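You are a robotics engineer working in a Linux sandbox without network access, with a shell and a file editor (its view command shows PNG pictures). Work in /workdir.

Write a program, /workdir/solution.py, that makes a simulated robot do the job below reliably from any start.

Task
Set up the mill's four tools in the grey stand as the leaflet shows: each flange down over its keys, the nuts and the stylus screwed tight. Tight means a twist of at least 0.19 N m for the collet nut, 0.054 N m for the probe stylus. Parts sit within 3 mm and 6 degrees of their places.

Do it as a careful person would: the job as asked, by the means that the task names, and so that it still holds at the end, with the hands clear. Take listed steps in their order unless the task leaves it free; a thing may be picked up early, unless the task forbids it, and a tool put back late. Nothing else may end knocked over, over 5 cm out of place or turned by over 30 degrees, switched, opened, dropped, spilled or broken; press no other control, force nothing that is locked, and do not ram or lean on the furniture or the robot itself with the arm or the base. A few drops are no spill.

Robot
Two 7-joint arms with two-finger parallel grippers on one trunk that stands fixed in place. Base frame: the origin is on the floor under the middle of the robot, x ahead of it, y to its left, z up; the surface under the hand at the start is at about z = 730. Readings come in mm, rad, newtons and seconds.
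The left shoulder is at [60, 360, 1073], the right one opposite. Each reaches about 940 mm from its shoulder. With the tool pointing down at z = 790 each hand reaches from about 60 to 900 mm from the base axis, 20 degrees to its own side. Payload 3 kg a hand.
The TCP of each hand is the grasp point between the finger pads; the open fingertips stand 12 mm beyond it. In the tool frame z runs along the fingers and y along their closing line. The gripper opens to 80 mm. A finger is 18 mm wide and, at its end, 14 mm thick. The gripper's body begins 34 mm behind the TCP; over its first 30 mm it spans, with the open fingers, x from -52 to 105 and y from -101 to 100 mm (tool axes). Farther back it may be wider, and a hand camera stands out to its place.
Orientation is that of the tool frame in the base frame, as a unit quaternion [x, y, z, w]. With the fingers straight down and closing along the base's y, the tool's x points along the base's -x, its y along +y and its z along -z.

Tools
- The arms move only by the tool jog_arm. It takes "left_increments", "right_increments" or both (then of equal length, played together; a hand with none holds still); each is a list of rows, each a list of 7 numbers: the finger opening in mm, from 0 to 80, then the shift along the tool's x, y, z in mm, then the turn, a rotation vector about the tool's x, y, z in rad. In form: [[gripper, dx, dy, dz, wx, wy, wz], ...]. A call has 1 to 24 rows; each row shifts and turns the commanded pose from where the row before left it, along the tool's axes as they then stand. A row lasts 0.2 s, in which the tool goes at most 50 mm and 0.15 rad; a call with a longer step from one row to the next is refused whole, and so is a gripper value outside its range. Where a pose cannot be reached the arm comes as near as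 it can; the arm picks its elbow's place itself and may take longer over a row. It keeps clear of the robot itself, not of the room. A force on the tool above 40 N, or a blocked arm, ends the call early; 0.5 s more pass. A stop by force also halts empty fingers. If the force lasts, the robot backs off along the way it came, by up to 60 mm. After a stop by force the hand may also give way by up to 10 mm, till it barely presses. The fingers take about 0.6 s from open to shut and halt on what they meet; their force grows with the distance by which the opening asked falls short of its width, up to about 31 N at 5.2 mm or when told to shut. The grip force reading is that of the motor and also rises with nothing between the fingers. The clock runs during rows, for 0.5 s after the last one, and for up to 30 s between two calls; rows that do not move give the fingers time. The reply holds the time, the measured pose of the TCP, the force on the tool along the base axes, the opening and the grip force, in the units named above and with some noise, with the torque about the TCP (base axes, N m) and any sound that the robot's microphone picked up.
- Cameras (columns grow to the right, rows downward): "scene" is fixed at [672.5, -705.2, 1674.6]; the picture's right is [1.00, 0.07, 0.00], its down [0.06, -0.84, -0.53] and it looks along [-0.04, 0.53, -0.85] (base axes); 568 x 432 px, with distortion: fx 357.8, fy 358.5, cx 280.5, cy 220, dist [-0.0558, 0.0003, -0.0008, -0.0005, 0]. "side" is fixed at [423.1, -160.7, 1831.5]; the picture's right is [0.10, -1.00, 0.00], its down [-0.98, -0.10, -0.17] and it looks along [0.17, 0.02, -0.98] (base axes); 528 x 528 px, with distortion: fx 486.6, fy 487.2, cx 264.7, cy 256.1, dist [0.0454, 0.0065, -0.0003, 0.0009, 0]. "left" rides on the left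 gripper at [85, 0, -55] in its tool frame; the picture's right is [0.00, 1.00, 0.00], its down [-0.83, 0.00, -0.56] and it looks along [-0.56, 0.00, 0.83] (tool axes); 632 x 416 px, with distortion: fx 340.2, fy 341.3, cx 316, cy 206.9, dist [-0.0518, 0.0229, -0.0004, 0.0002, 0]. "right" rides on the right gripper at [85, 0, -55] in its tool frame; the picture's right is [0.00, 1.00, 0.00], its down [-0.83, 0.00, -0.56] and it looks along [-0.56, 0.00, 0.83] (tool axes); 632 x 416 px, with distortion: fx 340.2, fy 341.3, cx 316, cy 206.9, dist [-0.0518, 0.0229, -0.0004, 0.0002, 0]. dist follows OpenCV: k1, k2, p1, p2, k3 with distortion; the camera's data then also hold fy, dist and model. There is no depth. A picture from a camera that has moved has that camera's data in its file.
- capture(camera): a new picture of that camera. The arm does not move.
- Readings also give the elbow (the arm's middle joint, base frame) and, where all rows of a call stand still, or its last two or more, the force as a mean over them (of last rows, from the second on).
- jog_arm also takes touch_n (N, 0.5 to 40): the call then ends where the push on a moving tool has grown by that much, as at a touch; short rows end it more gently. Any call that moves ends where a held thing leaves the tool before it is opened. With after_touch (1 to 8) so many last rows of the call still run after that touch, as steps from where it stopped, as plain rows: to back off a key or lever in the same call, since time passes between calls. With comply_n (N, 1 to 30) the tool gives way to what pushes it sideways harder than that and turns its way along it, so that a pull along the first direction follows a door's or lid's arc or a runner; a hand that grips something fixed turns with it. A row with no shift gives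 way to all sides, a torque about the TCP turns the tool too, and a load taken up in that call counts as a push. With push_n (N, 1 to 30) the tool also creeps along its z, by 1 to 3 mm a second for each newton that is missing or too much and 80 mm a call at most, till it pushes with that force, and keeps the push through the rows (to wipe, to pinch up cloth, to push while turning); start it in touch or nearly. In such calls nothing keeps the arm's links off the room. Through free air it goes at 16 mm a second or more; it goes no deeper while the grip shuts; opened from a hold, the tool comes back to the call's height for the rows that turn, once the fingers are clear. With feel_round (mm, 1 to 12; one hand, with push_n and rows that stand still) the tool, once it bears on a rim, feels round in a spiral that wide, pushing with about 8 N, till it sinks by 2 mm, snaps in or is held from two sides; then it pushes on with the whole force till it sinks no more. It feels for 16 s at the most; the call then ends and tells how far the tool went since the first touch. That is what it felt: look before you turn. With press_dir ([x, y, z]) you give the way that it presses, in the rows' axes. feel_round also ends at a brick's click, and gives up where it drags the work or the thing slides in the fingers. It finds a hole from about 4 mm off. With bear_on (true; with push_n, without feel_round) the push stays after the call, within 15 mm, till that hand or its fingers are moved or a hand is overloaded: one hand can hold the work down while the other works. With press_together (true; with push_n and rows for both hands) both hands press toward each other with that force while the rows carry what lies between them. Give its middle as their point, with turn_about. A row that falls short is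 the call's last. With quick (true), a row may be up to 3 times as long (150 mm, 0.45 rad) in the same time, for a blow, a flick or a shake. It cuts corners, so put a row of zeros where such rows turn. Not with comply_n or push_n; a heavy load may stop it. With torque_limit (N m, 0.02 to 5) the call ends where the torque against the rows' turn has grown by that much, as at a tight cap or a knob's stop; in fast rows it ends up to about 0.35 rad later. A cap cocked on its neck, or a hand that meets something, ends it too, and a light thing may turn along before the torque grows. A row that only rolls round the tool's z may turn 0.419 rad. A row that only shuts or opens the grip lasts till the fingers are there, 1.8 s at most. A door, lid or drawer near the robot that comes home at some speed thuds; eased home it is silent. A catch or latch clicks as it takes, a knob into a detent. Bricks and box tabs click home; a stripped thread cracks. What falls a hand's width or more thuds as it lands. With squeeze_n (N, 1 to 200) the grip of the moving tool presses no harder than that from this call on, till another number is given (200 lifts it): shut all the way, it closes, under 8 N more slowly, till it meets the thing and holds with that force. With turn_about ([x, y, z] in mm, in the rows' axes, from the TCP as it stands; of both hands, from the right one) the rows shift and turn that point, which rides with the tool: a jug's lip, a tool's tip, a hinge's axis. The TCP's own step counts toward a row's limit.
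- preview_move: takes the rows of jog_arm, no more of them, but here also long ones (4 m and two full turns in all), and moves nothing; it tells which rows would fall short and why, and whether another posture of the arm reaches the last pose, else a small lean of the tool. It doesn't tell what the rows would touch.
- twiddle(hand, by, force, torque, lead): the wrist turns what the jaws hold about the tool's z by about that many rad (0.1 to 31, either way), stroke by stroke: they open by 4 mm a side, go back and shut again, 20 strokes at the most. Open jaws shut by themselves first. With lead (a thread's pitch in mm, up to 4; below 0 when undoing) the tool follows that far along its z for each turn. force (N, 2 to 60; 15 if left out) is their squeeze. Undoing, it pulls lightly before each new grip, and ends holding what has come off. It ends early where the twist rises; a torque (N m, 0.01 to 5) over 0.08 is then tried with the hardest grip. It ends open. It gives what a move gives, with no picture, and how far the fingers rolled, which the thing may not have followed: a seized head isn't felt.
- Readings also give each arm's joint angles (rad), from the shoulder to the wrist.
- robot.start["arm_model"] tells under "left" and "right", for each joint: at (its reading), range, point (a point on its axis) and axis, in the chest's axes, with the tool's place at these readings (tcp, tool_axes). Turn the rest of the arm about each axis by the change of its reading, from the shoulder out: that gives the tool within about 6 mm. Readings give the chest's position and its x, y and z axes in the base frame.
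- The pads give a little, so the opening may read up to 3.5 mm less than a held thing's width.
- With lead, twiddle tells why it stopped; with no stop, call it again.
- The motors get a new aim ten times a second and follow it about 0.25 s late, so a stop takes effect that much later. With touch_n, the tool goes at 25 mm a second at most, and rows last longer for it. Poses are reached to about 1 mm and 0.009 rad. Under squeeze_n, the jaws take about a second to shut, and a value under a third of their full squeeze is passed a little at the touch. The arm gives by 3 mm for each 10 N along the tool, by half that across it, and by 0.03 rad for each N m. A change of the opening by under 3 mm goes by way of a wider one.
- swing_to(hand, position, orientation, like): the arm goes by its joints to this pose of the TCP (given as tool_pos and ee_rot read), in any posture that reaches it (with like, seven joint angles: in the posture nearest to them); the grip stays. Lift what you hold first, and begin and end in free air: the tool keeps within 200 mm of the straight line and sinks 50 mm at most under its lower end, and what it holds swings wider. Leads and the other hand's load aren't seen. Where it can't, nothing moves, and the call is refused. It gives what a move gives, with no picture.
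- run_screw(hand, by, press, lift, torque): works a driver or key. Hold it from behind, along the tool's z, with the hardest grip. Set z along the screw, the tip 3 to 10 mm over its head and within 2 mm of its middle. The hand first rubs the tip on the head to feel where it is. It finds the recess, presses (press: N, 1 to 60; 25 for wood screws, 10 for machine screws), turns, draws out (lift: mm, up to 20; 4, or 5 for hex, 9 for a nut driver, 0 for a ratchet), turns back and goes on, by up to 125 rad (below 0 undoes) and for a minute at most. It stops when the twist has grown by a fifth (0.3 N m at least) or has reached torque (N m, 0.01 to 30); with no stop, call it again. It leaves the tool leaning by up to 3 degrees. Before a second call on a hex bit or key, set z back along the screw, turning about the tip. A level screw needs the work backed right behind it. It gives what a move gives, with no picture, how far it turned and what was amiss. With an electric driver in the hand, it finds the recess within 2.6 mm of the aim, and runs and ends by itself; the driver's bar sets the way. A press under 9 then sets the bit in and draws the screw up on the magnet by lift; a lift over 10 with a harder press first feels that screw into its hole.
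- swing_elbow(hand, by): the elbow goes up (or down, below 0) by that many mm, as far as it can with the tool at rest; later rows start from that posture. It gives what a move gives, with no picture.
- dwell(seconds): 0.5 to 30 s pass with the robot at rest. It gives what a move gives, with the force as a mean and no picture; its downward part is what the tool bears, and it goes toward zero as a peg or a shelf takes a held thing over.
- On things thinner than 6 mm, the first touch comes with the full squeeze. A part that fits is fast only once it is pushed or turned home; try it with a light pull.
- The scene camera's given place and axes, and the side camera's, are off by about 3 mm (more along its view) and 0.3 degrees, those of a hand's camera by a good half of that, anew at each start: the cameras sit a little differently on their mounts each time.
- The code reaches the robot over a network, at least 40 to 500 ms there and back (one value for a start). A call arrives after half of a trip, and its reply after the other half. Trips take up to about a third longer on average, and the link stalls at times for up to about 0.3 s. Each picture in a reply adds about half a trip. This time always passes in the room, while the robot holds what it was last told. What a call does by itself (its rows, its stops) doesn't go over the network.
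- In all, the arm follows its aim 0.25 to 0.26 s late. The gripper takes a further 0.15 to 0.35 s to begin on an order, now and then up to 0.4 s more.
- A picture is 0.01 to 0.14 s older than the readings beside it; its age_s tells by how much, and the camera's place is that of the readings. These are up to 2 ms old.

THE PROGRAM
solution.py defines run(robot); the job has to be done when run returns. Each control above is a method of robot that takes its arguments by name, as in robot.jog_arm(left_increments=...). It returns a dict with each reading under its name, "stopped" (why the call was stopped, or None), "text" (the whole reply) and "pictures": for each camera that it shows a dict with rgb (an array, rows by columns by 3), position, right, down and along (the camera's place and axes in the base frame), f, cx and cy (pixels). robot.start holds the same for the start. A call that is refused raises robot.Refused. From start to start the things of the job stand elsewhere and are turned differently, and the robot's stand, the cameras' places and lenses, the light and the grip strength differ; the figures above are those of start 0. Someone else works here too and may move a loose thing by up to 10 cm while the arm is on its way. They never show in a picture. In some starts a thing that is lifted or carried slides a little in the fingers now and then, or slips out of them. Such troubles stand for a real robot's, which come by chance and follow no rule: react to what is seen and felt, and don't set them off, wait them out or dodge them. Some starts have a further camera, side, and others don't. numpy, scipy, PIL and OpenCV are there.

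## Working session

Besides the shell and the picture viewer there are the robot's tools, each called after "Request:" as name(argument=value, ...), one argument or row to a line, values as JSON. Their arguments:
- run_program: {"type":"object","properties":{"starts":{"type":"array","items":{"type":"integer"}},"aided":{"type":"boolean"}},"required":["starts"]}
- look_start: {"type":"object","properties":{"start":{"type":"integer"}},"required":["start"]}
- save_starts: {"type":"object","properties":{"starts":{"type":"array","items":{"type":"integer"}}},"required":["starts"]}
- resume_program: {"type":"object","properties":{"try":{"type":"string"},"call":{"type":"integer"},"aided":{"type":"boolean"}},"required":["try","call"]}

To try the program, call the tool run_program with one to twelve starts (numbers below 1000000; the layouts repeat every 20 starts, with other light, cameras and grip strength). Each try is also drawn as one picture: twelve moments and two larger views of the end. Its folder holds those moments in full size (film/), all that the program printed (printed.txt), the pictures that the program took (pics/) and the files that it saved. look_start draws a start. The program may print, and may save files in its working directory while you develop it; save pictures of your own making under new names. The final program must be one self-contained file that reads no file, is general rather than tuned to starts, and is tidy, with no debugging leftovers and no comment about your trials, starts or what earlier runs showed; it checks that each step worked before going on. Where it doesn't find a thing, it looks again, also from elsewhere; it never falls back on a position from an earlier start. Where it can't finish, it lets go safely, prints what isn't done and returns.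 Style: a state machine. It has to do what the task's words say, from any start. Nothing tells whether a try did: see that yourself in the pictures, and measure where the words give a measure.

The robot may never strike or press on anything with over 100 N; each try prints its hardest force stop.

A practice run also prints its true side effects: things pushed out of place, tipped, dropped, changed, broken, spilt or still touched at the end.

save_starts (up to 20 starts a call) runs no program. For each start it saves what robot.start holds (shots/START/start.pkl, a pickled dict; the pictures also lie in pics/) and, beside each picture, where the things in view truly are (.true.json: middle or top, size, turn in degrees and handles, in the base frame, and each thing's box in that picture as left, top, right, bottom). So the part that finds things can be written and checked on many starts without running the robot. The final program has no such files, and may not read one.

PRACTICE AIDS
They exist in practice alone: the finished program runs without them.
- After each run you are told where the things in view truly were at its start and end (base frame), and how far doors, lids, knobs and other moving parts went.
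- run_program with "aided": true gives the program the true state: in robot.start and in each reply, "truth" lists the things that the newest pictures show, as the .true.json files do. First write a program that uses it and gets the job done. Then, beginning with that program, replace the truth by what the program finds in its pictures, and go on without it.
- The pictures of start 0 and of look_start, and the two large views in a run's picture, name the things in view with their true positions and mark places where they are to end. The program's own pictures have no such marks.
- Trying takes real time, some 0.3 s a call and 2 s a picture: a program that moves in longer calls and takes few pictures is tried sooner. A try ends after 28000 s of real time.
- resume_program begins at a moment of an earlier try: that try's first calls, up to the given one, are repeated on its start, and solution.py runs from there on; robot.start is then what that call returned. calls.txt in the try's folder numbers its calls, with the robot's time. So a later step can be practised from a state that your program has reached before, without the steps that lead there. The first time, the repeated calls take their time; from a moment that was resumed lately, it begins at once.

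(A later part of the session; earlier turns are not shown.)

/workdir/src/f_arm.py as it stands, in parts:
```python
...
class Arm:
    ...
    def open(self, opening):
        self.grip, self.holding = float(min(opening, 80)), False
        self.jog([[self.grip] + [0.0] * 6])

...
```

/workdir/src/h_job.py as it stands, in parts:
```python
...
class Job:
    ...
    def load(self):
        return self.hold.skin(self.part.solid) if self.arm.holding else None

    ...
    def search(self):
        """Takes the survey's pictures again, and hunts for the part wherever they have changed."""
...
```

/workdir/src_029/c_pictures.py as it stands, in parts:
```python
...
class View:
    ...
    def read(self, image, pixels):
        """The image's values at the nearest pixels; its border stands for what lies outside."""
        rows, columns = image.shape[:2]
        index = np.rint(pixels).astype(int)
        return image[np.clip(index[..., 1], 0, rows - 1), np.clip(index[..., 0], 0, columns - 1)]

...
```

```bash
cd /workdir && cat > /tmp/tr.py <<'E'
import json,sys,re
run=sys.argv[1];names=sys.argv[2:]
P=json.load(open(f'runs/{run}/log.json'))
T={}
for l in open(f'runs/{run}/log.txt'):
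    m=re.match(r'\s*([\d.]+) #\d+ picture (\d+)',l)
    if m:T[int(m.group(2))]=float(m.group(1))
last={}
for i,p in enumerate(P):
    for x in p['truth']:
        if any(n in x['name'] for n in names):
            k=(tuple(x['centre']),x['tilt'])
            if last.get(x['name'])!=k:
                last[x['name']]=k;print(i,T.get(i),x['name'],x['centre'],'yaw',x['yaw'],'tilt',x['tilt'],x['foot_top_z'])
E
python /tmp/tr.py 031_start45 chamfer medium nut | cut -c1-170; python story.py 031_start45 -f | cut -c1-900; sed -n 1,120p src/b_models.py
```

```text
0 5.1 medium collet [547.0, -570.0, 763.0] yaw -90.0 tilt 0 [746.0, 781.0]
0 5.1 chamfer mill [667.0, -490.0, 769.0] yaw -90.0 tilt 0 [734.0, 804.0]
0 5.1 collet nut [611.0, -448.0, 766.0] yaw -90.0 tilt 0 [754.0, 779.0]
0 5.1 collet nut [613.0, -515.0, 766.0] yaw -87.0 tilt 0 [754.0, 779.0]
0 5.1 collet nut [607.0, -576.0, 766.0] yaw -90.0 tilt 0 [754.0, 779.0]
1 7.2 collet nut [611.0, -448.0, 766.0] yaw -90.0 tilt 0 [754.0, 779.0]
1 7.2 collet nut [613.0, -515.0, 766.0] yaw -87.0 tilt 0 [754.0, 779.0]
1 7.2 collet nut [607.0, -576.0, 766.0] yaw -90.0 tilt 0 [754.0, 779.0]
2 9.3 collet nut [611.0, -448.0, 766.0] yaw -90.0 tilt 0 [754.0, 779.0]
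2 9.3 collet nut [613.0, -515.0, 766.0] yaw -87.0 tilt 0 [754.0, 779.0]
2 9.3 collet nut [607.0, -576.0, 766.0] yaw -90.0 tilt 0 [754.0, 779.0]
3 23.8 collet nut [611.0, -448.0, 766.0] yaw -90.0 tilt 0 [754.0, 779.0]
3 23.8 collet nut [613.0, -515.0, 766.0] yaw -87.0 tilt 0 [754.0, 779.0]
3 23.8 collet nut [607.0, -576.0, 766.0] yaw -90.0 tilt 0 [754.0, 779.0]
4 27.2 collet nut [611.0, -448.0, 766.0] yaw -90.0 tilt 0 [754.0, 779.0]
4 27.2 collet nut [613.0, -515.0, 766.0] yaw -87.0 tilt 0 [754.0, 779.0]
4 27.2 collet nut [607.0, -576.0, 766.0] yaw -90.0 tilt 0 [754.0, 779.0]
5 30.6 collet nut [611.0, -448.0, 766.0] yaw -90.0 tilt 0 [754.0, 779.0]
5 30.6 collet nut [613.0, -515.0, 766.0] yaw -87.0 tilt 0 [754.0, 779.0]
5 30.6 collet nut [607.0, -576.0, 766.0] yaw -90.0 tilt 0 [754.0, 779.0]
6 34.0 collet nut [611.0, -448.0, 766.0] yaw -90.0 tilt 0 [754.0, 779.0]
6 34.0 collet nut [613.0, -515.0, 766.0] yaw -87.0 tilt 0 [754.0, 779.0]
6 34.0 collet nut [607.0, -576.0, 766.0] yaw -90.0 tilt 0 [754.0, 779.0]
7 41.7 collet nut [611.0, -448.0, 766.0] yaw -90.0 tilt 0 [754.0, 779.0]
7 41.7 collet nut [613.0, -515.0, 766.0] yaw -87.0 tilt 0 [754.0, 779.0]
7 41.7 collet nut [607.0, -576.0, 766.0] yaw -90.0 tilt 0 [754.0, 779.0]
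8 44.5 collet nut [611.0, -448.0, 766.0] yaw -90.0 tilt 0 [754.0, 779.0]
8 44.5 collet nut [613.0, -515.0, 766.0] yaw -87.0 tilt 0 [754.0, 779.0]
8 44.5 collet nut [607.0, -576.0, 766.0] yaw -90.0 tilt 0 [754.0, 779.0]
9 52.4 collet nut [611.0, -448.0, 766.0] yaw -90.0 tilt 0 [754.0, 779.0]
9 52.4 collet nut [613.0, -515.0, 766.0] yaw -87.0 tilt 0 [754.0, 779.0]
9 52.4 collet nut [607.0, -576.0, 766.0] yaw -90.0 tilt 0 [754.0, 779.0]
10 55.2 collet nut [611.0, -448.0, 766.0] yaw -90.0 tilt 0 [754.0, 779.0]
10 55.2 collet nut [613.0, -515.0, 766.0] yaw -87.0 tilt 0 [754.0, 779.0]
10 55.2 collet nut [607.0, -576.0, 766.0] yaw -90.0 tilt 0 [754.0, 779.0]
11 90.4 collet nut [611.0, -448.0, 766.0] yaw -90.0 tilt 0 [754.0, 779.0]
11 90.4 collet nut [613.0, -515.0, 766.0] yaw -87.0 tilt 0 [754.0, 779.0]
11 90.4 collet nut [607.0, -576.0, 766.0] yaw -90.0 tilt 0 [754.0, 779.0]
12 93.5 collet nut [611.0, -448.0, 766.0] yaw -90.0 tilt 0 [754.0, 779.0]
12 93.5 collet nut [613.0, -515.0, 766.0] yaw -87.0 tilt 0 [754.0, 779.0]
12 93.5 collet nut [607.0, -576.0, 766.0] yaw -90.0 tilt 0 [754.0, 779.0]
13 95.8 collet nut [611.0, -448.0, 766.0] yaw -90.0 tilt 0 [754.0, 779.0]
13 95.8 collet nut [613.0, -515.0, 766.0] yaw -87.0 tilt 0 [754.0, 779.0]
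13 95.8 collet nut [607.0, -576.0, 766.0] yaw -90.0 tilt 0 [754.0, 779.0]
14 98.6 collet nut [611.0, -448.0, 766.0] yaw -90.0 tilt 0 [754.0, 779.0]
14 98.6 collet nut [613.0, -515.0, 766.0] yaw -87.0 tilt 0 [754.0, 779.0]
14 98.6 collet nut [607.0, -576.0, 766.0] yaw -90.0 tilt 0 [754.0, 779.0]
15 135.1 collet nut [611.0, -448.0, 766.0] yaw -90.0 tilt 0 [754.0, 779.0]
15 135.1 collet nut [613.0, -515.0, 766.0] yaw -87.0 tilt 0 [754.0, 779.0]
15 135.1 collet nut [607.0, -576.0, 766.0] yaw -90.0 tilt 0 [754.0, 779.0]
16 137.9 collet nut [611.0, -448.0, 766.0] yaw -90.0 tilt 0 [754.0, 779.0]
16 137.9 collet nut [613.0, -515.0, 766.0] yaw -87.0 tilt 0 [754.0, 779.0]
16 137.9 collet nut [607.0, -576.0, 766.0] yaw -90.0 tilt 0 [754.0, 779.0]
17 140.7 collet nut [611.0, -448.0, 766.0] yaw -90.0 tilt 0 [754.0, 779.0]
17 140.7 collet nut [613.0, -515.0, 766.0] yaw -87.0 tilt 0 [754.0, 779.0]
17 140.7 collet nut [607.0, -576.0, 766.0] yaw -90.0 tilt 0 [754.0, 779.0]
18 143.7 collet nut [611.0, -448.0, 766.0] yaw -90.0 tilt 0 [754.0, 779.0]
18 143.7 collet nut [613.0, -515.0, 766.0] yaw -87.0 tilt 0 [754.0, 779.0]
18 143.7 collet nut [607.0, -576.0, 766.0] yaw -90.0 tilt 0 [754.0, 779.0]
19 182.9 collet nut [611.0, -448.0, 766.0] yaw -90.0 tilt 0 [754.0, 779.0]
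19 182.9 collet nut [613.0, -515.0, 766.0] yaw -87.0 tilt 0 [754.0, 779.0]
19 182.9 collet nut [607.0, -576.0, 766.0] yaw -90.0 tilt 0 [754.0, 779.0]
20 185.7 collet nut [611.0, -448.0, 766.0] yaw -90.0 tilt 0 [754.0, 779.0]
20 185.7 collet nut [613.0, -515.0, 766.0] yaw -87.0 tilt 0 [754.0, 779.0]
20 185.7 collet nut [607.0, -576.0, 766.0] yaw -90.0 tilt 0 [754.0, 779.0]
21 189.1 collet nut [611.0, -448.0, 766.0] yaw -90.0 tilt 0 [754.0, 779.0]
21 189.1 collet nut [613.0, -515.0, 766.0] yaw -87.0 tilt 0 [754.0, 779.0]
21 189.1 collet nut [607.0, -576.0, 766.0] yaw -90.0 tilt 0 [754.0, 779.0]
22 191.9 collet nut [611.0, -448.0, 766.0] yaw -90.0 tilt 0 [754.0, 779.0]
22 191.9 collet nut [613.0, -515.0, 766.0] yaw -87.0 tilt 0 [754.0, 779.0]
22 191.9 collet nut [607.0, -576.0, 766.0] yaw -90.0 tilt 0 [754.0, 779.0]
23 227.4 collet nut [611.0, -448.0, 766.0] yaw -90.0 tilt 0 [754.0, 779.0]
23 227.4 collet nut [613.0, -515.0, 766.0] yaw -87.0 tilt 0 [754.0, 779.0]
23 227.4 collet nut [607.0, -576.0, 766.0] yaw -90.0 tilt 0 [754.0, 779.0]
24 234.0 collet nut [611.0, -448.0, 766.0] yaw -90.0 tilt 0 [754.0, 779.0]
24 234.0 collet nut [613.0, -515.0, 766.0] yaw -87.0 tilt 0 [754.0, 779.0]
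24 234.0 collet nut [607.0, -576.0, 766.0] yaw -90.0 tilt 0 [754.0, 779.0]
25 236.8 collet nut [611.0, -448.0, 766.0] yaw -90.0 tilt 0 [754.0, 779.0]
25 236.8 collet nut [613.0, -515.0, 766.0] yaw -87.0 tilt 0 [754.0, 779.0]
25 236.8 collet nut [607.0, -576.0, 766.0] yaw -90.0 tilt 0 [754.0, 779.0]
26 240.3 collet nut [611.0, -448.0, 766.0] yaw -90.0 tilt 0 [754.0, 779.0]
26 240.3 collet nut [613.0, -515.0, 766.0] yaw -87.0 tilt 0 [754.0, 779.0]
26 240.3 collet nut [607.0, -576.0, 766.0] yaw -90.0 tilt 0 [754.0, 779.0]
27 242.6 collet nut [611.0, -448.0, 766.0] yaw -90.0 tilt 0 [754.0, 779.0]
27 242.6 collet nut [613.0, -515.0, 766.0] yaw -87.0 tilt 0 [754.0, 779.0]
27 242.6 collet nut [607.0, -576.0, 766.0] yaw -90.0 tilt 0 [754.0, 779.0]
28 245.0 collet nut [611.0, -448.0, 766.0] yaw -90.0 tilt 0 [754.0, 779.0]
28 245.0 collet nut [613.0, -515.0, 766.0] yaw -87.0 tilt 0 [754.0, 779.0]
28 245.0 collet nut [607.0, -576.0, 766.0] yaw -90.0 tilt 0 [754.0, 779.0]
29 247.9 collet nut [611.0, -448.0, 766.0] yaw -90.0 tilt 0 [754.0, 779.0]
29 247.9 collet nut [613.0, -515.0, 766.0] yaw -87.0 tilt 0 [754.0, 779.0]
29 247.9 collet nut [607.0, -576.0, 766.0] yaw -90.0 tilt 0 [754.0, 779.0]
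30 294.5 collet nut [611.0, -448.0, 766.0] yaw -90.0 tilt 0 [754.0, 779.0]
30 294.5 collet nut [613.0, -515.0, 766.0] yaw -87.0 tilt 0 [754.0, 779.0]
30 294.5 collet nut [607.0, -576.0, 766.0] yaw -90.0 tilt 0 [754.0, 779.0]
31 296.7 collet nut [611.0, -448.0, 766.0] yaw -90.0 tilt 0 [754.0, 779.0]
31 296.7 collet nut [613.0, -515.0, 766.0] yaw -87.0 tilt 0 [754.0, 779.0]
31 296.7 collet nut [607.0, -576.0, 766.0] yaw -90.0 tilt 0 [754.0, 779.0]
32 299.5 collet nut [611.0, -448.0, 766.0] yaw -90.0 tilt 0 [754.0, 779.0]
32 299.5 collet nut [613.0, -515.0, 766.0] yaw -87.0 tilt 0 [754.0, 779.0]
32 299.5 collet nut [607.0, -576.0, 766.0] yaw -90.0 tilt 0 [754.0, 779.0]
33 301.7 collet nut [611.0, -448.0, 766.0] yaw -90.0 tilt 0 [754.0, 779.0]
33 301.7 collet nut [613.0, -515.0, 766.0] yaw -87.0 tilt 0 [754.0, 779.0]
33 301.7 collet nut [607.0, -576.0, 766.0] yaw -90.0 tilt 0 [754.0, 779.0]
34 304.0 collet nut [611.0, -448.0, 766.0] yaw -90.0 tilt 0 [754.0, 779.0]
34 304.0 collet nut [613.0, -515.0, 766.0] yaw -87.0 tilt 0 [754.0, 779.0]
34 304.0 collet nut [607.0, -576.0, 766.0] yaw -90.0 tilt 0 [754.0, 779.0]
35 307.8 collet nut [611.0, -448.0, 766.0] yaw -90.0 tilt 0 [754.0, 779.0]
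35 307.8 collet nut [613.0, -515.0, 766.0] yaw -87.0 tilt 0 [754.0, 779.0]
35 307.8 collet nut [607.0, -576.0, 766.0] yaw -90.0 tilt 0 [754.0, 779.0]
36 310.6 collet nut [611.0, -448.0, 766.0] yaw -90.0 tilt 0 [754.0, 779.0]
36 310.6 collet nut [613.0, -515.0, 766.0] yaw -87.0 tilt 0 [754.0, 779.0]
36 310.6 collet nut [607.0, -576.0, 766.0] yaw -90.0 tilt 0 [754.0, 779.0]
37 327.0 collet nut [611.0, -448.0, 766.0] yaw -90.0 tilt 0 [754.0, 779.0]
37 327.0 collet nut [613.0, -515.0, 766.0] yaw -87.0 tilt 0 [754.0, 779.0]
37 327.0 collet nut [607.0, -576.0, 766.0] yaw -90.0 tilt 0 [754.0, 779.0]
38 329.9 collet nut [611.0, -448.0, 766.0] yaw -90.0 tilt 0 [754.0, 779.0]
38 329.9 collet nut [613.0, -515.0, 766.0] yaw -87.0 tilt 0 [754.0, 779.0]
38 329.9 collet nut [607.0, -576.0, 766.0] yaw -90.0 tilt 0 [754.0, 779.0]
39 360.1 collet nut [611.0, -448.0, 766.0] yaw -90.0 tilt 0 [754.0, 779.0]
39 360.1 collet nut [613.0, -515.0, 766.0] yaw -87.0 tilt 0 [754.0, 779.0]
39 360.1 collet nut [607.0, -576.0, 766.0] yaw -90.0 tilt 0 [754.0, 779.0]
40 364.0 collet nut [611.0, -448.0, 766.0] yaw -90.0 tilt 0 [754.0, 779.0]
40 364.0 collet nut [613.0, -515.0, 766.0] yaw -87.0 tilt 0 [754.0, 779.0]
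40 364.0 collet nut [607.0, -576.0, 766.0] yaw -90.0 tilt 0 [754.0, 779.0]
41 390.8 collet nut [611.0, -448.0, 766.0] yaw -90.0 tilt 0 [754.0, 779.0]
41 390.8 collet nut [613.0, -515.0, 766.0] yaw -87.0 tilt 0 [754.0, 779.0]
41 390.8 collet nut [607.0, -576.0, 766.0] yaw -90.0 tilt 0 [754.0, 779.0]
42 393.6 collet nut [611.0, -448.0, 766.0] yaw -90.0 tilt 0 [754.0, 779.0]
42 393.6 collet nut [613.0, -515.0, 766.0] yaw -87.0 tilt 0 [754.0, 779.0]
42 393.6 collet nut [607.0, -576.0, 766.0] yaw -90.0 tilt 0 [754.0, 779.0]
43 398.2 collet nut [611.0, -448.0, 766.0] yaw -90.0 tilt 0 [754.0, 779.0]
43 398.2 collet nut [613.0, -515.0, 766.0] yaw -87.0 tilt 0 [754.0, 779.0]
43 398.2 collet nut [607.0, -576.0, 766.0] yaw -90.0 tilt 0 [754.0, 779.0]
44 401.8 collet nut [611.0, -448.0, 766.0] yaw -90.0 tilt 0 [754.0, 779.0]
44 401.8 collet nut [613.0, -515.0, 766.0] yaw -87.0 tilt 0 [754.0, 779.0]
44 401.8 collet nut [607.0, -576.0, 766.0] yaw -90.0 tilt 0 [754.0, 779.0]
45 430.9 medium collet [670.0, -148.0, 878.0] yaw -107.0 tilt 0 [860.0, 895.0]
45 430.9 collet nut [611.0, -448.0, 766.0] yaw -90.0 tilt 0 [754.0, 779.0]
45 430.9 collet nut [613.0, -515.0, 766.0] yaw -87.0 tilt 0 [754.0, 779.0]
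45 430.9 collet nut [607.0, -576.0, 766.0] yaw -90.0 tilt 0 [754.0, 779.0]
46 433.8 collet nut [611.0, -448.0, 766.0] yaw -90.0 tilt 0 [754.0, 779.0]
46 433.8 collet nut [613.0, -515.0, 766.0] yaw -87.0 tilt 0 [754.0, 779.0]
46 433.8 collet nut [607.0, -576.0, 766.0] yaw -90.0 tilt 0 [754.0, 779.0]
47 436.8 collet nut [611.0, -448.0, 766.0] yaw -90.0 tilt 0 [754.0, 779.0]
47 436.8 collet nut [613.0, -515.0, 766.0] yaw -87.0 tilt 0 [754.0, 779.0]
47 436.8 collet nut [607.0, -576.0, 766.0] yaw -90.0 tilt 0 [754.0, 779.0]
48 439.6 collet nut [611.0, -448.0, 766.0] yaw -90.0 tilt 0 [754.0, 779.0]
48 439.6 collet nut [613.0, -515.0, 766.0] yaw -87.0 tilt 0 [754.0, 779.0]
48 439.6 collet nut [607.0, -576.0, 766.0] yaw -90.0 tilt 0 [754.0, 779.0]
49 485.2 collet nut [611.0, -448.0, 766.0] yaw -90.0 tilt 0 [754.0, 779.0]
49 485.2 collet nut [613.0, -515.0, 766.0] yaw -87.0 tilt 0 [754.0, 779.0]
49 485.2 collet nut [607.0, -576.0, 766.0] yaw -90.0 tilt 0 [754.0, 779.0]
50 487.5 collet nut [611.0, -448.0, 766.0] yaw -90.0 tilt 0 [754.0, 779.0]
50 487.5 collet nut [613.0, -515.0, 766.0] yaw -87.0 tilt 0 [754.0, 779.0]
50 487.5 collet nut [607.0, -576.0, 766.0] yaw -90.0 tilt 0 [754.0, 779.0]
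51 490.2 collet nut [611.0, -448.0, 766.0] yaw -90.0 tilt 0 [754.0, 779.0]
51 490.2 collet nut [613.0, -515.0, 766.0] yaw -87.0 tilt 0 [754.0, 779.0]
51 490.2 collet nut [607.0, -576.0, 766.0] yaw -90.0 tilt 0 [754.0, 779.0]
52 492.4 collet nut [611.0, -448.0, 766.0] yaw -90.0 tilt 0 [754.0, 779.0]
52 492.4 collet nut [613.0, -515.0, 766.0] yaw -87.0 tilt 0 [754.0, 779.0]
52 492.4 collet nut [607.0, -576.0, 766.0] yaw -90.0 tilt 0 [754.0, 779.0]
53 494.7 collet nut [611.0, -448.0, 766.0] yaw -90.0 tilt 0 [754.0, 779.0]
53 494.7 collet nut [613.0, -515.0, 766.0] yaw -87.0 tilt 0 [754.0, 779.0]
53 494.7 collet nut [607.0, -576.0, 766.0] yaw -90.0 tilt 0 [754.0, 779.0]
54 498.5 collet nut [611.0, -448.0, 766.0] yaw -90.0 tilt 0 [754.0, 779.0]
54 498.5 collet nut [613.0, -515.0, 766.0] yaw -87.0 tilt 0 [754.0, 779.0]
54 498.5 collet nut [607.0, -576.0, 766.0] yaw -90.0 tilt 0 [754.0, 779.0]
55 501.4 collet nut [611.0, -448.0, 766.0] yaw -90.0 tilt 0 [754.0, 779.0]
55 501.4 collet nut [613.0, -515.0, 766.0] yaw -87.0 tilt 0 [754.0, 779.0]
55 501.4 collet nut [607.0, -576.0, 766.0] yaw -90.0 tilt 0 [754.0, 779.0]
56 516.9 collet nut [611.0, -448.0, 766.0] yaw -90.0 tilt 0 [754.0, 779.0]
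56 516.9 collet nut [613.0, -515.0, 766.0] yaw -87.0 tilt 0 [754.0, 779.0]
56 516.9 collet nut [607.0, -576.0, 766.0] yaw -90.0 tilt 0 [754.0, 779.0]
57 519.6 collet nut [611.0, -448.0, 766.0] yaw -90.0 tilt 0 [754.0, 779.0]
57 519.6 collet nut [613.0, -515.0, 766.0] yaw -87.0 tilt 0 [754.0, 779.0]
57 519.6 collet nut [607.0, -576.0, 766.0] yaw -90.0 tilt 0 [754.0, 779.0]
58 549.8 collet nut [611.0, -448.0, 766.0] yaw -90.0 tilt 0 [754.0, 779.0]
58 549.8 collet nut [613.0, -515.0, 766.0] yaw -87.0 tilt 0 [754.0, 779.0]
58 549.8 collet nut [607.0, -576.0, 766.0] yaw -90.0 tilt 0 [754.0, 779.0]
59 553.2 collet nut [611.0, -448.0, 766.0] yaw -90.0 tilt 0 [754.0, 779.0]
59 553.2 collet nut [613.0, -515.0, 766.0] yaw -87.0 tilt 0 [754.0, 779.0]
59 553.2 collet nut [607.0, -576.0, 766.0] yaw -90.0 tilt 0 [754.0, 779.0]
60 574.4 collet nut [611.0, -448.0, 766.0] yaw -90.0 tilt 0 [754.0, 779.0]
60 574.4 collet nut [613.0, -515.0, 766.0] yaw -87.0 tilt 0 [754.0, 779.0]
60 574.4 collet nut [607.0, -576.0, 766.0] yaw -90.0 tilt 0 [754.0, 779.0]
61 578.0 collet nut [611.0, -448.0, 766.0] yaw -90.0 tilt 0 [754.0, 779.0]
61 578.0 collet nut [613.0, -515.0, 766.0] yaw -87.0 tilt 0 [754.0, 779.0]
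61 578.0 collet nut [607.0, -576.0, 766.0] yaw -90.0 tilt 0 [754.0, 779.0]
62 580.8 collet nut [611.0, -448.0, 766.0] yaw -90.0 tilt 0 [754.0, 779.0]
62 580.8 collet nut [613.0, -515.0, 766.0] yaw -87.0 tilt 0 [754.0, 779.0]
62 580.8 collet nut [607.0, -576.0, 766.0] yaw -90.0 tilt 0 [754.0, 779.0]
63 583.3 collet nut [611.0, -448.0, 766.0] yaw -90.0 tilt 0 [754.0, 779.0]
63 583.3 collet nut [613.0, -515.0, 766.0] yaw -87.0 tilt 0 [754.0, 779.0]
63 583.3 collet nut [607.0, -576.0, 766.0] yaw -90.0 tilt 0 [754.0, 779.0]
64 586.7 collet nut [611.0, -448.0, 766.0] yaw -90.0 tilt 0 [754.0, 779.0]
64 586.7 collet nut [613.0, -515.0, 766.0] yaw -87.0 tilt 0 [754.0, 779.0]
64 586.7 collet nut [607.0, -576.0, 766.0] yaw -90.0 tilt 0 [754.0, 779.0]
65 619.1 collet nut [611.0, -448.0, 766.0] yaw -90.0 tilt 0 [754.0, 779.0]
65 619.1 collet nut [613.0, -515.0, 766.0] yaw -87.0 tilt 0 [754.0, 779.0]
65 619.1 collet nut [607.0, -576.0, 766.0] yaw -90.0 tilt 0 [754.0, 779.0]
66 621.9 collet nut [611.0, -448.0, 766.0] yaw -90.0 tilt 0 [754.0, 779.0]
< truncated lines 203-366 >
...0 tilt 4 [873.0, 902.0]
118 1705.3 collet nut [607.0, -576.0, 766.0] yaw -90.0 tilt 0 [754.0, 779.0]
119 1708.1 collet nut [670.0, -66.0, 885.0] yaw -81.0 tilt 0 [872.0, 897.0]
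119 1708.1 collet nut [665.0, -147.0, 887.0] yaw 148.0 tilt 4 [873.0, 902.0]
119 1708.1 collet nut [607.0, -576.0, 766.0] yaw -90.0 tilt 0 [754.0, 779.0]
120 1711.1 collet nut [670.0, -66.0, 885.0] yaw -81.0 tilt 0 [872.0, 897.0]
120 1711.1 collet nut [665.0, -147.0, 887.0] yaw 148.0 tilt 4 [873.0, 902.0]
120 1711.1 collet nut [607.0, -576.0, 766.0] yaw -90.0 tilt 0 [754.0, 779.0]
121 1713.3 collet nut [670.0, -66.0, 885.0] yaw -81.0 tilt 0 [872.0, 897.0]
121 1713.3 collet nut [665.0, -147.0, 887.0] yaw 148.0 tilt 4 [873.0, 902.0]
121 1713.3 collet nut [607.0, -576.0, 766.0] yaw -90.0 tilt 0 [754.0, 779.0]
122 1716.0 collet nut [670.0, -66.0, 885.0] yaw -81.0 tilt 0 [872.0, 897.0]
122 1716.0 collet nut [665.0, -147.0, 887.0] yaw 148.0 tilt 4 [873.0, 902.0]
122 1716.0 collet nut [607.0, -576.0, 766.0] yaw -90.0 tilt 0 [754.0, 779.0]
123 1718.2 collet nut [670.0, -66.0, 885.0] yaw -81.0 tilt 0 [872.0, 897.0]
123 1718.2 collet nut [665.0, -147.0, 887.0] yaw 148.0 tilt 4 [873.0, 902.0]
123 1718.2 collet nut [607.0, -576.0, 766.0] yaw -90.0 tilt 0 [754.0, 779.0]
124 1720.5 collet nut [670.0, -66.0, 885.0] yaw -81.0 tilt 0 [872.0, 897.0]
124 1720.5 collet nut [665.0, -147.0, 887.0] yaw 148.0 tilt 4 [873.0, 902.0]
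124 1720.5 collet nut [607.0, -576.0, 766.0] yaw -90.0 tilt 0 [754.0, 779.0]
125 1724.4 collet nut [670.0, -66.0, 885.0] yaw -81.0 tilt 0 [872.0, 897.0]
125 1724.4 collet nut [665.0, -147.0, 887.0] yaw 148.0 tilt 4 [873.0, 902.0]
125 1724.4 collet nut [607.0, -576.0, 766.0] yaw -90.0 tilt 0 [754.0, 779.0]
126 1727.2 collet nut [670.0, -66.0, 885.0] yaw -81.0 tilt 0 [872.0, 897.0]
126 1727.2 collet nut [665.0, -147.0, 887.0] yaw 148.0 tilt 4 [873.0, 902.0]
126 1727.2 collet nut [607.0, -576.0, 766.0] yaw -90.0 tilt 0 [754.0, 779.0]
127 1741.8 collet nut [670.0, -66.0, 885.0] yaw -81.0 tilt 0 [872.0, 897.0]
127 1741.8 collet nut [665.0, -147.0, 887.0] yaw 148.0 tilt 4 [873.0, 902.0]
127 1741.8 collet nut [607.0, -576.0, 766.0] yaw -90.0 tilt 0 [754.0, 779.0]
128 1744.8 collet nut [670.0, -66.0, 885.0] yaw -81.0 tilt 0 [872.0, 897.0]
128 1744.8 collet nut [665.0, -147.0, 887.0] yaw 148.0 tilt 4 [873.0, 902.0]
128 1744.8 collet nut [607.0, -576.0, 766.0] yaw -90.0 tilt 0 [754.0, 779.0]
129 1748.2 collet nut [670.0, -66.0, 885.0] yaw -81.0 tilt 0 [872.0, 897.0]
129 1748.2 collet nut [665.0, -147.0, 887.0] yaw 148.0 tilt 4 [873.0, 902.0]
129 1748.2 collet nut [607.0, -576.0, 766.0] yaw -90.0 tilt 0 [754.0, 779.0]
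130 1751.0 collet nut [670.0, -66.0, 885.0] yaw -81.0 tilt 0 [872.0, 897.0]
130 1751.0 collet nut [665.0, -147.0, 887.0] yaw 148.0 tilt 4 [873.0, 902.0]
130 1751.0 collet nut [607.0, -576.0, 766.0] yaw -90.0 tilt 0 [754.0, 779.0]
131 1892.6 medium collet [669.0, -148.0, 880.0] yaw -91.0 tilt 2 [862.0, 898.0]
131 1892.6 chamfer mill [661.0, -149.0, 932.0] yaw 75.0 tilt 2 [897.0, 968.0]
131 1892.6 collet nut [670.0, -66.0, 885.0] yaw -81.0 tilt 0 [872.0, 897.0]
131 1892.6 collet nut [668.0, -149.0, 887.0] yaw 145.0 tilt 2 [874.0, 901.0]
131 1892.6 collet nut [607.0, -576.0, 766.0] yaw -90.0 tilt 0 [754.0, 779.0]
132 1895.4 collet nut [670.0, -66.0, 885.0] yaw -81.0 tilt 0 [872.0, 897.0]
132 1895.4 collet nut [668.0, -149.0, 887.0] yaw 145.0 tilt 2 [874.0, 901.0]
132 1895.4 collet nut [607.0, -576.0, 766.0] yaw -90.0 tilt 0 [754.0, 779.0]
133 1919.1 medium collet [668.0, -148.0, 880.0] yaw -91.0 tilt 2 [862.0, 898.0]
133 1919.1 chamfer mill [709.0, -335.0, 736.0] yaw -131.0 tilt 90 [728.0, 744.0]
133 1919.1 collet nut [670.0, -66.0, 885.0] yaw -81.0 tilt 0 [872.0, 897.0]
133 1919.1 collet nut [667.0, -149.0, 887.0] yaw 145.0 tilt 2 [874.0, 901.0]
133 1919.1 collet nut [607.0, -576.0, 766.0] yaw -90.0 tilt 0 [754.0, 779.0]
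134 1921.9 collet nut [670.0, -66.0, 885.0] yaw -81.0 tilt 0 [872.0, 897.0]
134 1921.9 collet nut [667.0, -149.0, 887.0] yaw 145.0 tilt 2 [874.0, 901.0]
134 1921.9 collet nut [607.0, -576.0, 766.0] yaw -90.0 tilt 0 [754.0, 779.0]
135 1949.8 medium collet [668.0, -146.0, 880.0] yaw -91.0 tilt 3 [862.0, 898.0]
135 1949.8 collet nut [670.0, -66.0, 885.0] yaw -81.0 tilt 0 [872.0, 897.0]
135 1949.8 collet nut [668.0, -146.0, 887.0] yaw 143.0 tilt 3 [873.0, 901.0]
135 1949.8 collet nut [607.0, -576.0, 766.0] yaw -90.0 tilt 0 [754.0, 779.0]
136 1952.6 collet nut [670.0, -66.0, 885.0] yaw -81.0 tilt 0 [872.0, 897.0]
136 1952.6 collet nut [668.0, -146.0, 887.0] yaw 143.0 tilt 3 [873.0, 901.0]
136 1952.6 collet nut [607.0, -576.0, 766.0] yaw -90.0 tilt 0 [754.0, 779.0]
137 1998.8 medium collet [670.0, -144.0, 880.0] yaw -89.0 tilt 4 [861.0, 898.0]
137 1998.8 collet nut [670.0, -66.0, 885.0] yaw -81.0 tilt 0 [872.0, 897.0]
137 1998.8 collet nut [670.0, -144.0, 887.0] yaw 140.0 tilt 4 [872.0, 901.0]
137 1998.8 collet nut [607.0, -576.0, 766.0] yaw -90.0 tilt 0 [754.0, 779.0]
138 2001.6 collet nut [670.0, -66.0, 885.0] yaw -81.0 tilt 0 [872.0, 897.0]
138 2001.6 collet nut [670.0, -144.0, 887.0] yaw 140.0 tilt 4 [872.0, 901.0]
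138 2001.6 collet nut [607.0, -576.0, 766.0] yaw -90.0 tilt 0 [754.0, 779.0]
139 2072.9 medium collet [670.0, -149.0, 878.0] yaw 90.0 tilt 0 [860.0, 895.0]
139 2072.9 collet nut [670.0, -66.0, 885.0] yaw -81.0 tilt 0 [872.0, 897.0]
139 2072.9 collet nut [670.0, -148.0, 884.0] yaw -41.0 tilt 0 [872.0, 897.0]
139 2072.9 collet nut [607.0, -576.0, 766.0] yaw -90.0 tilt 0 [754.0, 779.0]
140 2075.7 collet nut [670.0, -66.0, 885.0] yaw -81.0 tilt 0 [872.0, 897.0]
140 2075.7 collet nut [670.0, -148.0, 884.0] yaw -41.0 tilt 0 [872.0, 897.0]
140 2075.7 collet nut [607.0, -576.0, 766.0] yaw -90.0 tilt 0 [754.0, 779.0]
141 2079.9 collet nut [670.0, -66.0, 885.0] yaw -81.0 tilt 0 [872.0, 897.0]
141 2079.9 collet nut [670.0, -148.0, 884.0] yaw -41.0 tilt 0 [872.0, 897.0]
141 2079.9 collet nut [607.0, -576.0, 766.0] yaw -90.0 tilt 0 [754.0, 779.0]
142 2082.7 collet nut [670.0, -66.0, 885.0] yaw -81.0 tilt 0 [872.0, 897.0]
142 2082.7 collet nut [670.0, -148.0, 884.0] yaw -41.0 tilt 0 [872.0, 897.0]
142 2082.7 collet nut [607.0, -576.0, 766.0] yaw -90.0 tilt 0 [754.0, 779.0]
143 2192.8 collet nut [670.0, -66.0, 885.0] yaw -81.0 tilt 0 [872.0, 897.0]
143 2192.8 collet nut [670.0, -148.0, 884.0] yaw -41.0 tilt 0 [872.0, 897.0]
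143 2192.8 collet nut [607.0, -576.0, 766.0] yaw -90.0 tilt 0 [754.0, 779.0]
144 2195.7 collet nut [670.0, -66.0, 885.0] yaw -81.0 tilt 0 [872.0, 897.0]
144 2195.7 collet nut [670.0, -148.0, 884.0] yaw -41.0 tilt 0 [872.0, 897.0]
144 2195.7 collet nut [607.0, -576.0, 766.0] yaw -90.0 tilt 0 [754.0, 779.0]
== runs/031_start45 clock 2195.7
  242.6 ('red collet', 0) [547,-512,763] G(20,0) INJ[610,-234] search [638,-232,747] lay(180,-65) [540,-234,747] G(20,0) [669,-66,878]
  433.8 ('blue collet', 2) [547,-454,763] G(20,0) INJ[608,-253] search [636,-252,747] lay(180,-65) [541,-251,747] G(20,0) held p0.0 [670,-231,877]
  663.0 ('drill', 2) [667,-534,774] G(20,0) INJ[617,-160] search [641,-164,748] t110 b21(TRUE [661,-152,734] t90) !!there is no room to grip it@763.1 [634,-164,746] t111 b21(TRUE [661,-152,734] t90) !!there is no room to grip it@806.9 [646,-161,744] t111 b21(TRUE [661,-152,734] t90) !!there is no room to grip it@856.8 [638,-163,744] t110 b21(TRUE [661,-152,734] t90) !!there is no room to grip it@900.0 [638,-162,744] t109 b22(TRUE [661,-152,734] t90) !!there is no room to grip it@943.2 [637,-162,742] t108 b21(TRUE [661,-152,734] t90) !!there is no room to grip it@992.5 [641,-161,741] t107 b20(TRUE [661,-152,734] t90) !!there is no room to grip it@1041.0 [640,-161,741] t107 b20(TRUE [661,-152,734] t90) !!there is no room to grip it@1083.3 [638,-160,739] t107 b20(TRUE [661,-152,734] t90) !!there is no room to grip it@1125.7 [644,-156,734] t90 b-170(TRUE [661,-152,734] t90) lay(190,-50) !!th
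  1440.2 ('nut', 1) [613,-515,766] G(40,0) held p0.0 rim30 screw miss(true [665,-147,887] t4) search miss(true [665,-147,887] t4) [665,-147,888] G(20,0) rim31 !!it does not go in@1766.1 [668,-149,887] screw !!the fingers met something@1895.4 [668,-149,887] screw [668,-146,888] G(40,0) rim1 !!it slipped out of the fingers@1967.1 [670,-144,887] t4 b96 G(96,-4) rim1 screw [670,-149,885]


# ---------------------------------------------------------------- the hand

SHOULDER, REACH = np.array([60.0, -360.0, 1073.0]), 795.0
PAD = np.array([0.0, 0.0, 3.0])
CAMERA_PLACE, CAMERA_AXIS = np.array([85.0, 0.0, -55.0]), np.array([-0.56, 0.0, 0.83])


def in_reach(points, spare=0.0):
    return np.linalg.norm((points - SHOULDER)[..., :2], axis=-1) < REACH - spare


class Pose(namedtuple("Pose", "place yaw pitch roll", defaults=[0.0])):
    """A pose of the hand. Pitch leans the fingertips away from the camera; roll tips the closing line."""

    @property
    def axes(self):
        """The tool's x, y and z as rows."""
        forward, side = heading(self.yaw), heading(self.yaw + 90)
        cos, sin = math.cos(math.radians(self.roll)), math.sin(math.radians(self.roll))
        up, closing = cos * UP - sin * side, cos * side + sin * UP
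        cos, sin = math.cos(math.radians(self.pitch)), math.sin(math.radians(self.pitch))
        return np.array([-cos * forward - sin * up, closing, sin * forward - cos * up])

    def shifted(self, shift):
        return self._replace(place=self.place + shift)

    def raised(self, height):
        return self.shifted(height * UP)


# ---------------------------------------------------------------- the parts' shapes

class Solid:
    """A turned shape: corners (radius, height, paint of the next face), from the foot up the outside.

    `clarity` is how well its edges show in a picture, compared with those of a plain shape.
    """

    def __init__(self, *profile, clarity=1.0):
        self.clarity = clarity
        self.corners = np.array([corner[:2] for corner in profile], float)
        self.paints = [corner[2] for corner in profile]
        self.radius, self.length = self.corners.max(0)
        self.spacing = math.sqrt(self.radius * self.length) / 14
        self.sides = np.roll(self.corners, -1, 0) - self.corners
        self.normals = unit(self.sides[:, ::-1] * [1, -1])
        section = np.zeros((int(4 * self.length) + 12, int(8 * self.radius) + 12), np.uint8)
        self.zero = np.array([section.shape[1] // 2, 6])
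        for mirror in (-4, 4):
            cv2.fillPoly(section, [(self.corners * [mirror, 4] + self.zero).round().astype(np.int32)], 1)
        self.core = cv2.erode(section, np.ones((5, 5), np.uint8))
        self.looks = {}
        hull = np.r_[self.corners, self.corners * [-1, 1]]
        hull = hull[ConvexHull(hull).vertices]
        faces = np.roll(hull, -1, 0) - hull
        faces = faces[(faces[:, 1] > -1e-6) & (np.linalg.norm(faces, axis=1) > 0.2 * self.radius + 0.08 * self.length)]
        self.rests = unit(faces)[:, 0]      # the upward part of its axis in each way that it can lie
        self.rest_shares = np.linalg.norm(faces, axis=1) / np.linalg.norm(faces, axis=1).sum()

    @functools.lru_cache(maxsize=None)
    def skin(self, spacing):
        """Points all over the surface."""
        rings = [corner + share * side for corner, side in zip(self.corners, self.sides)
                 for share in steps(0, 1, spacing / np.linalg.norm(side))[:-1]]
        return np.concatenate([circle_edges(height * UP, radius, spacing).points for radius, height in rings])

    def seen(self, points, eye):
        """Which points are not hidden by the solid itself."""
        way = points[:, None] + unit(eye - points)[:, None] * np.geomspace(1, 1.5 * self.length, 48)[:, None]
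        column = np.minimum(4 * np.hypot(way[..., 0], way[..., 1]) + self.zero[0], self.core.shape[1] - 1)
        row = np.clip(4 * way[..., 2] + self.zero[1], 0, self.core.shape[0] - 1)
        return ~self.core[row.astype(int), column.astype(int)].any(1)

    def facing(self, face, points, eye):
        outward = unit(points * [1, 1, 0])
        return ((self.normals[face, 0] * outward + self.normals[face, 1] * UP) * unit(eye - points)).sum(1)

    def outline(self, eye, floor=-1.0, spacing=None):
        """The edges seen from `eye`, given in the solid's frame, that lie above the height `floor`."""
        spacing, pieces = spacing or self.spacing, []
        away, side = math.hypot(*eye[:2]), bearing(eye)
        for k, (radius, height) in enumerate(self.corners):
            if radius > 0:
                rim = circle_edges(height * UP, radius, spacing)
                fronts = [self.facing(face, rim.points, eye) > 0 for face in (k - 1, k)]
                sharp = self.normals[k - 1] @ self.normals[k] < 0.8
                inner = 0.8 if self.paints[k - 1] != self.paints[k] else 0.3 * sharp
                weights = np.where(fronts[0] != fronts[1], 1.0, inner * fronts[0])
                pieces.append(rim._replace(weights=weights))
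            outward, upward = self.normals[k]
            cosine = (radius - upward * (eye[2] - height) / outward) / max(away, 1e-6) if outward > 0.05 else 2
            if abs(cosine) < 1 and np.linalg.norm(self.sides[k]) > 0.7 * spacing:
                for sign in (-1, 1):
                    span = np.array([heading(side + sign * math.degrees(math.acos(cosine))), UP])
                    pieces.append(line_edges(self.corners[k] @ span, (self.corners[k] + self.sides[k]) @ span, spacing))
        edges = join_edges(pieces)
        weights = edges.weights * np.linalg.norm(np.cross(edges.tangents, unit(eye - edges.points)), axis=1)
        keep = (weights > 0.05) & (edges.points[:, 2] > floor)
        keep[keep] = self.seen(edges.points[keep], eye)
        return Edges(edges.points[keep], edges.tangents[keep], weights[keep])

    def patches(self, eye, floor):
        """Points on the faces seen from `eye`, by paint, with the area that each stands for."""
        found = {}
        for k, paint in enumerate(self.paints):
            count = math.ceil(np.linalg.norm(self.sides[k]) / (2 * self.spacing))
            for share in (np.arange(count) + 0.5) / count if paint else ():
                radius, height = self.corners[k] + share * self.sides[k]
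                points = circle_edges(height * UP, radius, 2 * self.spacing).points
                area = self.facing(k, points, eye) * radius * np.linalg.norm(self.sides[k]) / count / len(points)
                keep = (area > 0) & (height > floor) & self.seen(points, eye)
                found.setdefault(paint, []).append(np.c_[points[keep], area[keep]])
        return {paint: np.concatenate(rows) for paint, rows in found.items() if sum(map(len, rows))}

    def look(self, slant, floor):
        """A thinned outline and paint samples, for an eye `slant` degrees off the axis on the x side."""
        if (slant, floor) not in self.looks:
            eye = self.length / 2 * UP + 250 * np.array([math.sin(math.radians(slant)), 0, math.cos(math.radians(slant))])
```

```bash
cd /workdir && sed -n 120,252p src/b_models.py
```

```text
            eye = self.length / 2 * UP + 250 * np.array([math.sin(math.radians(slant)), 0, math.cos(math.radians(slant))])
            edges = self.outline(eye, floor)
            chosen = thinned(edges.weights, 64)
            patches = {paint: (rows[thinned(rows[:, 3], 16), :3], rows[:, 3].sum() ** 0.3)
                       for paint, rows in self.patches(eye, floor).items()}
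            self.looks[slant, floor] = edges.points[chosen], edges.tangents[chosen], patches
        return self.looks[slant, floor]


def thinned(weights, count):
    total = np.cumsum(weights)
    return np.searchsorted(total, (np.arange(count) + 0.5) / count * total[-1]) if len(total) else []


def holder_shape(*nose):
    shank = ((0, 0), (8, 0), (9.3, 1.5), (9.3, 6.5), (6.7, 8), (6.7, 22), (12.4, 22.3), (22.2, 89))
    flange = ((31.3, 89), (31.3, 96), (27, 99), (27, 102), (31.3, 104.6), (31.3, 112.6))
    return Solid(*((*corner, "steel") for corner in shank + flange), *nose, clarity=0.8)


def collet_shape(paint, bore):
    return Solid((bore, 0, "steel"), (9.2, 0, "steel"), (12.2, 21.4, paint), (12.3, 30.3, paint), (10.5, 30.5, paint),
                 (10.3, 34.5, paint), (bore + 0.4, 34.5, None))


def cutter_shape(paint, radius, length, point):
    return Solid((0, 0, paint), (radius, 0, paint), (radius, 0.5 * length, paint),
                 (radius - 0.4, length - point, paint), (0, length, None), clarity=0.85 if paint == "steel" else 1.0)


FLANGE_MIDDLE, FLANGE_WIDTH = 100.8, 23.6
CHUCK = holder_shape((18.7, 112.7, "black"), (18.7, 122, "black"), (15.6, 125, "black"), (16, 135, "steel"),
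                     (15.8, 144.5, "black"), (15.2, 146.3, "black"), (13, 146.4, "black"), (13, 125, "black"),
                     (0, 125, None))
PROBE = holder_shape((21.6, 112.7, "black"), (21.6, 145, "red"), (21.6, 151, "red"), (15, 156, "red"), (9, 156, "steel"),
                     (8.8, 165.5, "steel"), (3.6, 165.5, None), (3.5, 158, None), (0, 158, None))
NUT = Solid((16, 0.2, "black"), (21, 0.3, "black"), (20.8, 21, "black"), (18, 24.5, "black"), (11.4, 24.5, "black"),
            (11, 20, "black"), (16, 20, "black"))
STYLUS = Solid((0, 0, "steel"), (3, 0, "steel"), (3, 7, "steel"), (7, 7, "steel"), (6.9, 21.5, "steel"),
               (2, 23, "steel"), (2, 43.4, "red"), (2.9, 45.7, "red"), (1.7, 48, "red"), (0, 48.7, None), clarity=0.85)


# ---------------------------------------------------------------- the fixtures

class Fixture:
    """A flat-topped thing bolted to the bench. Its frame lies in the middle of its top, x along its length.

    `marks` help to know it: each is a paint and the points, all at one height, that show it.
    """

    def __init__(self, paint, half_length, half_width, height, *marks):
        self.paint, self.half, self.height, self.marks = paint, np.array([half_length, half_width]), height, marks
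        self.frame = None

    def corners(self, extra=(0, 0)):
        return to_base(self.frame, np.c_[(self.half + extra) * [[1, 1], [1, -1], [-1, -1], [-1, 1]], np.zeros(4)])

    def covers(self, points):
        return (np.abs(to_local(self.frame, points)[..., :2]) < self.half).all(-1)

    def outline(self, view, frame):
        eye, pieces = to_local(frame, view.eye), []
        for k in (0, 1):
            for sign in (-1, 1):
                middle, along = sign * (self.half[k] - 0.2) * np.eye(3)[k], (self.half[1 - k] - 10) * np.eye(3)[1 - k]
                pieces.append(line_edges(middle - along - UP, middle + along - UP, 6,
                                         float(sign * eye[k] < self.half[k] - 18)))
        return join_edges(pieces)


class Rack(Fixture):
    FLANGES = np.concatenate([circle_edges(middle, 25, 8).points for middle in grid((-41, 41), (-41, 41), [23])])

    def __init__(self):
        super().__init__("gold", 84, 80, 94, ("steel", self.FLANGES))


class Stand(Fixture):
    POCKETS = np.array([-123.0, -41.0, 41.0, 123.0])[:, None] * [1, 0, 0]
    KEYS = np.concatenate([POCKETS + [-28.5, 0, 7], POCKETS + [28.5, 0, 7]])
    LABELS = ("red", "green", "blue")

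    def __init__(self):
        super().__init__("slate", 172, 48, 94, ("gold", self.KEYS))

    def pocket(self, number):
        return to_base(self.frame, self.POCKETS[number])

    def shelters(self, points):
        """Which points lie between the legs, under the plate or just in front of it."""
        along, behind, rise = to_local(self.frame, points).T
        return (abs(along) < 155) & (behind > -75) & (behind < self.half[1]) & (rise < -28)

    def admits(self, points):
        """Which points are sheltered and can be reached from the front, past the holders' shanks."""
        along, behind, rise = to_local(self.frame, points).T
        return self.shelters(points) & (behind < 0) & (np.hypot(wrap(along - 41, 82), behind) > 26 + 0.15 * rise)

    def hides(self, points, eye):
        """Which points are out of the eye's sight behind the plate."""
        share = (self.frame.place[2] - 10 - points[..., 2:]) / (eye[2] - points[..., 2:])
        return (share[..., 0] > 0) & self.covers(points + share * (eye - points))

    def way_out(self, hand, points):
        """The shift that draws these tool-frame points out from under the plate, on the hand's side."""
        _, side, height = to_local(self.frame, hand.place)
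        along, across, rise = to_local(self.frame, to_base(hand, points)).T
        depths = (self.half[1] - np.sign(side) * across)[(abs(along) < self.half[0]) & (rise < 0)]
        if height > 0 or depths.max(initial=0.0) < 0.5:
            return np.zeros(3)
        return np.sign(side) * (depths.max() + 15) * self.frame.axes[1]

    def outline(self, view, frame):
        eye, pieces = to_local(frame, view.eye), [super().outline(view, frame)]
        for pocket in self.POCKETS[1:3]:
            rim = circle_edges(pocket - UP, 22.7, 4)
            outward = unit(rim.points - pocket)
            pieces.append(rim._replace(weights=1.0 * (outward @ unit(eye - pocket) > 0.15) * (abs(outward[:, 1]) > 0.55)))
        for key in self.KEYS:
            for k, half in enumerate((4.5, 6.0)):
                for sign in (-1, 1):
                    middle, along = key + sign * half * np.eye(3)[k], 3.5 * np.eye(3)[1 - k]
                    pieces.append(line_edges(middle - along, middle + along, 3.5, float(sign * (eye - key)[k] < 0)))
        return join_edges(pieces)

    def face(self, views):
        """Turns the frame so that the pockets count as their coloured labels do, with y pointing to the back."""
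        def labels_shown(frame):
            return max(np.mean([view.paint(paint, to_base(frame, pocket + patch))
                                for paint, pocket in zip(self.LABELS, self.POCKETS)]) for view in views)

        patch = grid(steps(-10, 10, 4), [-49.0], steps(-18, -6, 4))
        self.frame = max(self.frame, Frame(self.frame.place, self.frame.axes * [[-1], [-1], [1]]), key=labels_shown)
```

```bash
cd /workdir && cat > /tmp/nuts.py <<'E'
import glob,re
tot={}
for d in sorted(glob.glob('runs/0[23]*_start*')):
    if int(d[5:8])<20: continue
    try:L=open(d+'/log.txt').read().split('\n')
    except OSError: continue
    cur=None
    for l in L:
        m=re.search(r"^ *([\d.]+) #(\d+) STATE (\w+) \('(.*)', (\d)\) att",l)
        if m:
            if cur:
                tot.setdefault(cur['k'],[0,0]);tot[cur['k']][0]+=1
                if cur['h']: 
                    tot[cur['k']][1]+=1
                    if cur['k'][0] in('nut',): print(d[5:],cur['t'],cur['k'],len(cur['h']),cur['h'][:6],cur['held'])
            cur=dict(k=(m.group(4),m.group(5)),t=m.group(1),h=[],held='') if m.group(3)=='insert' else None
        elif cur and 'entered False' in l: cur['h'].append(float(l.split('height')[1]))
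        elif cur and 'HELD' in l: cur['held']=l.split('TRUE')[-1][:60] if 'TRUE' in l else 'h'
for k in sorted(tot):print(k,tot[k])
E
python /tmp/nuts.py
```

```text
020_start15 2087.0 ('nut', '1') 2 [66.8, 58.4]  [664.0, -149.0, 904.0] yaw -80.0 tilt 1 z [891.0, 917.0]
020_start17 519.5 ('nut', '0') 12 [90.6, 90.6, 90.4, 90.4, 90.5, 90.5]  [675.0, -67.0, 927.0] yaw -96.0 tilt 1 z [914.0, 940.0]
020_start21 453.0 ('nut', '0') 31 [90.8, 90.6, 90.7, 90.6, 90.8, 90.7]  [677.0, -68.0, 927.0] yaw -97.0 tilt 1 z [915.0, 940.0]
020_start21 581.9 ('nut', '0') 31 [90.9, 90.9, 90.7, 90.7, 90.7, 90.7]  [678.0, -68.0, 927.0] yaw -116.0 tilt 1 z [914.0, 940.0]
020_start21 707.7 ('nut', '0') 31 [90.7, 90.7, 90.7, 90.3, 90.3, 90.6]  [678.0, -67.0, 927.0] yaw 3.0 tilt 1 z [914.0, 940.0]
020_start21 835.8 ('nut', '0') 31 [90.8, 90.8, 90.7, 90.7, 90.6, 90.7]  [678.0, -67.0, 927.0] yaw -137.0 tilt 1 z [915.0, 940.0]
020_start21 963.9 ('nut', '0') 31 [91.0, 90.8, 90.9, 90.8, 90.8, 90.9]  [678.0, -67.0, 927.0] yaw 23.0 tilt 1 z [914.0, 941.0]
020_start21 1093.5 ('nut', '0') 31 [90.6, 90.8, 90.7, 90.5, 90.5, 90.7]  [678.0, -67.0, 928.0] yaw -165.0 tilt 1 z [915.0, 940.0]
020_start21 1220.6 ('nut', '0') 31 [109.4, 109.2, 109.1, 90.7, 90.9, 90.9]  [680.0, -67.0, 946.0] yaw -116.0 tilt 2 z [932.0, 960.0]
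020_start21 1348.1 ('nut', '0') 31 [90.7, 90.9, 90.9, 90.6, 90.7, 90.8]  [678.0, -68.0, 928.0] yaw -106.0 tilt 1 z [915.0, 940.0]
020_start21 1475.1 ('nut', '0') 31 [90.6, 90.8, 91.0, 90.6, 90.6, 90.5]  [678.0, -68.0, 927.0] yaw -107.0 tilt 1 z [915.0, 940.0]
020_start21 1602.9 ('nut', '0') 31 [90.6, 90.8, 90.6, 90.5, 90.6, 90.7]  [678.0, -69.0, 927.0] yaw -117.0 tilt 3 z [913.0, 942.0]
020_start21 1729.2 ('nut', '0') 31 [90.8, 90.7, 90.7, 90.6, 90.5, 90.5]  [678.0, -67.0, 927.0] yaw 2.0 tilt 2 z [914.0, 941.0]
020_start21 1855.1 ('nut', '0') 31 [90.6, 90.7, 90.6, 90.5, 90.6, 90.4]  [678.0, -68.0, 927.0] yaw -37.0 tilt 1 z [915.0, 940.0]
020_start21 1981.9 ('nut', '0') 31 [109.4, 109.7, 109.6, 90.8, 90.8, 90.8]  [679.0, -70.0, 946.0] yaw -16.0 tilt 1 z [934.0, 959.0]
020_start25 671.4 ('nut', '0') 23 [90.7, 90.8, 90.7, 90.6, 90.5, 90.6]  [676.0, -68.0, 927.0] yaw -78.0 tilt 0 z [915.0, 940.0]
031_start45 1465.6 ('nut', '1') 30 [84.9, 85.4, 85.7, 85.4, 82.3, 86.2]  [669.0, -148.0, 922.0] yaw -98.0 tilt 18 z [901.0, 943.0]
031_start45 1766.1 ('nut', '1') 31 [58.3, 58.5, 66.5, 71.0, 76.5, 69.5] 
031_start45 1967.1 ('nut', '1') 1 [58.8] 
031_start45 2020.3 ('nut', '1') 1 [59.3] 
('blue collet', '2') [63, 0]
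('chamfer mill', '1') [62, 7]
('chuck', '0') [66, 0]
('chuck', '1') [68, 0]
('chuck', '2') [66, 1]
('drill', '2') [58, 2]
('end mill', '0') [67, 2]
('green collet', '1') [63, 1]
('nut', '0') [76, 15]
('nut', '1') [64, 5]
('nut', '2') [56, 0]
('probe', '3') [67, 0]
('red collet', '0') [67, 0]
('stylus', '3') [63, 4]
```

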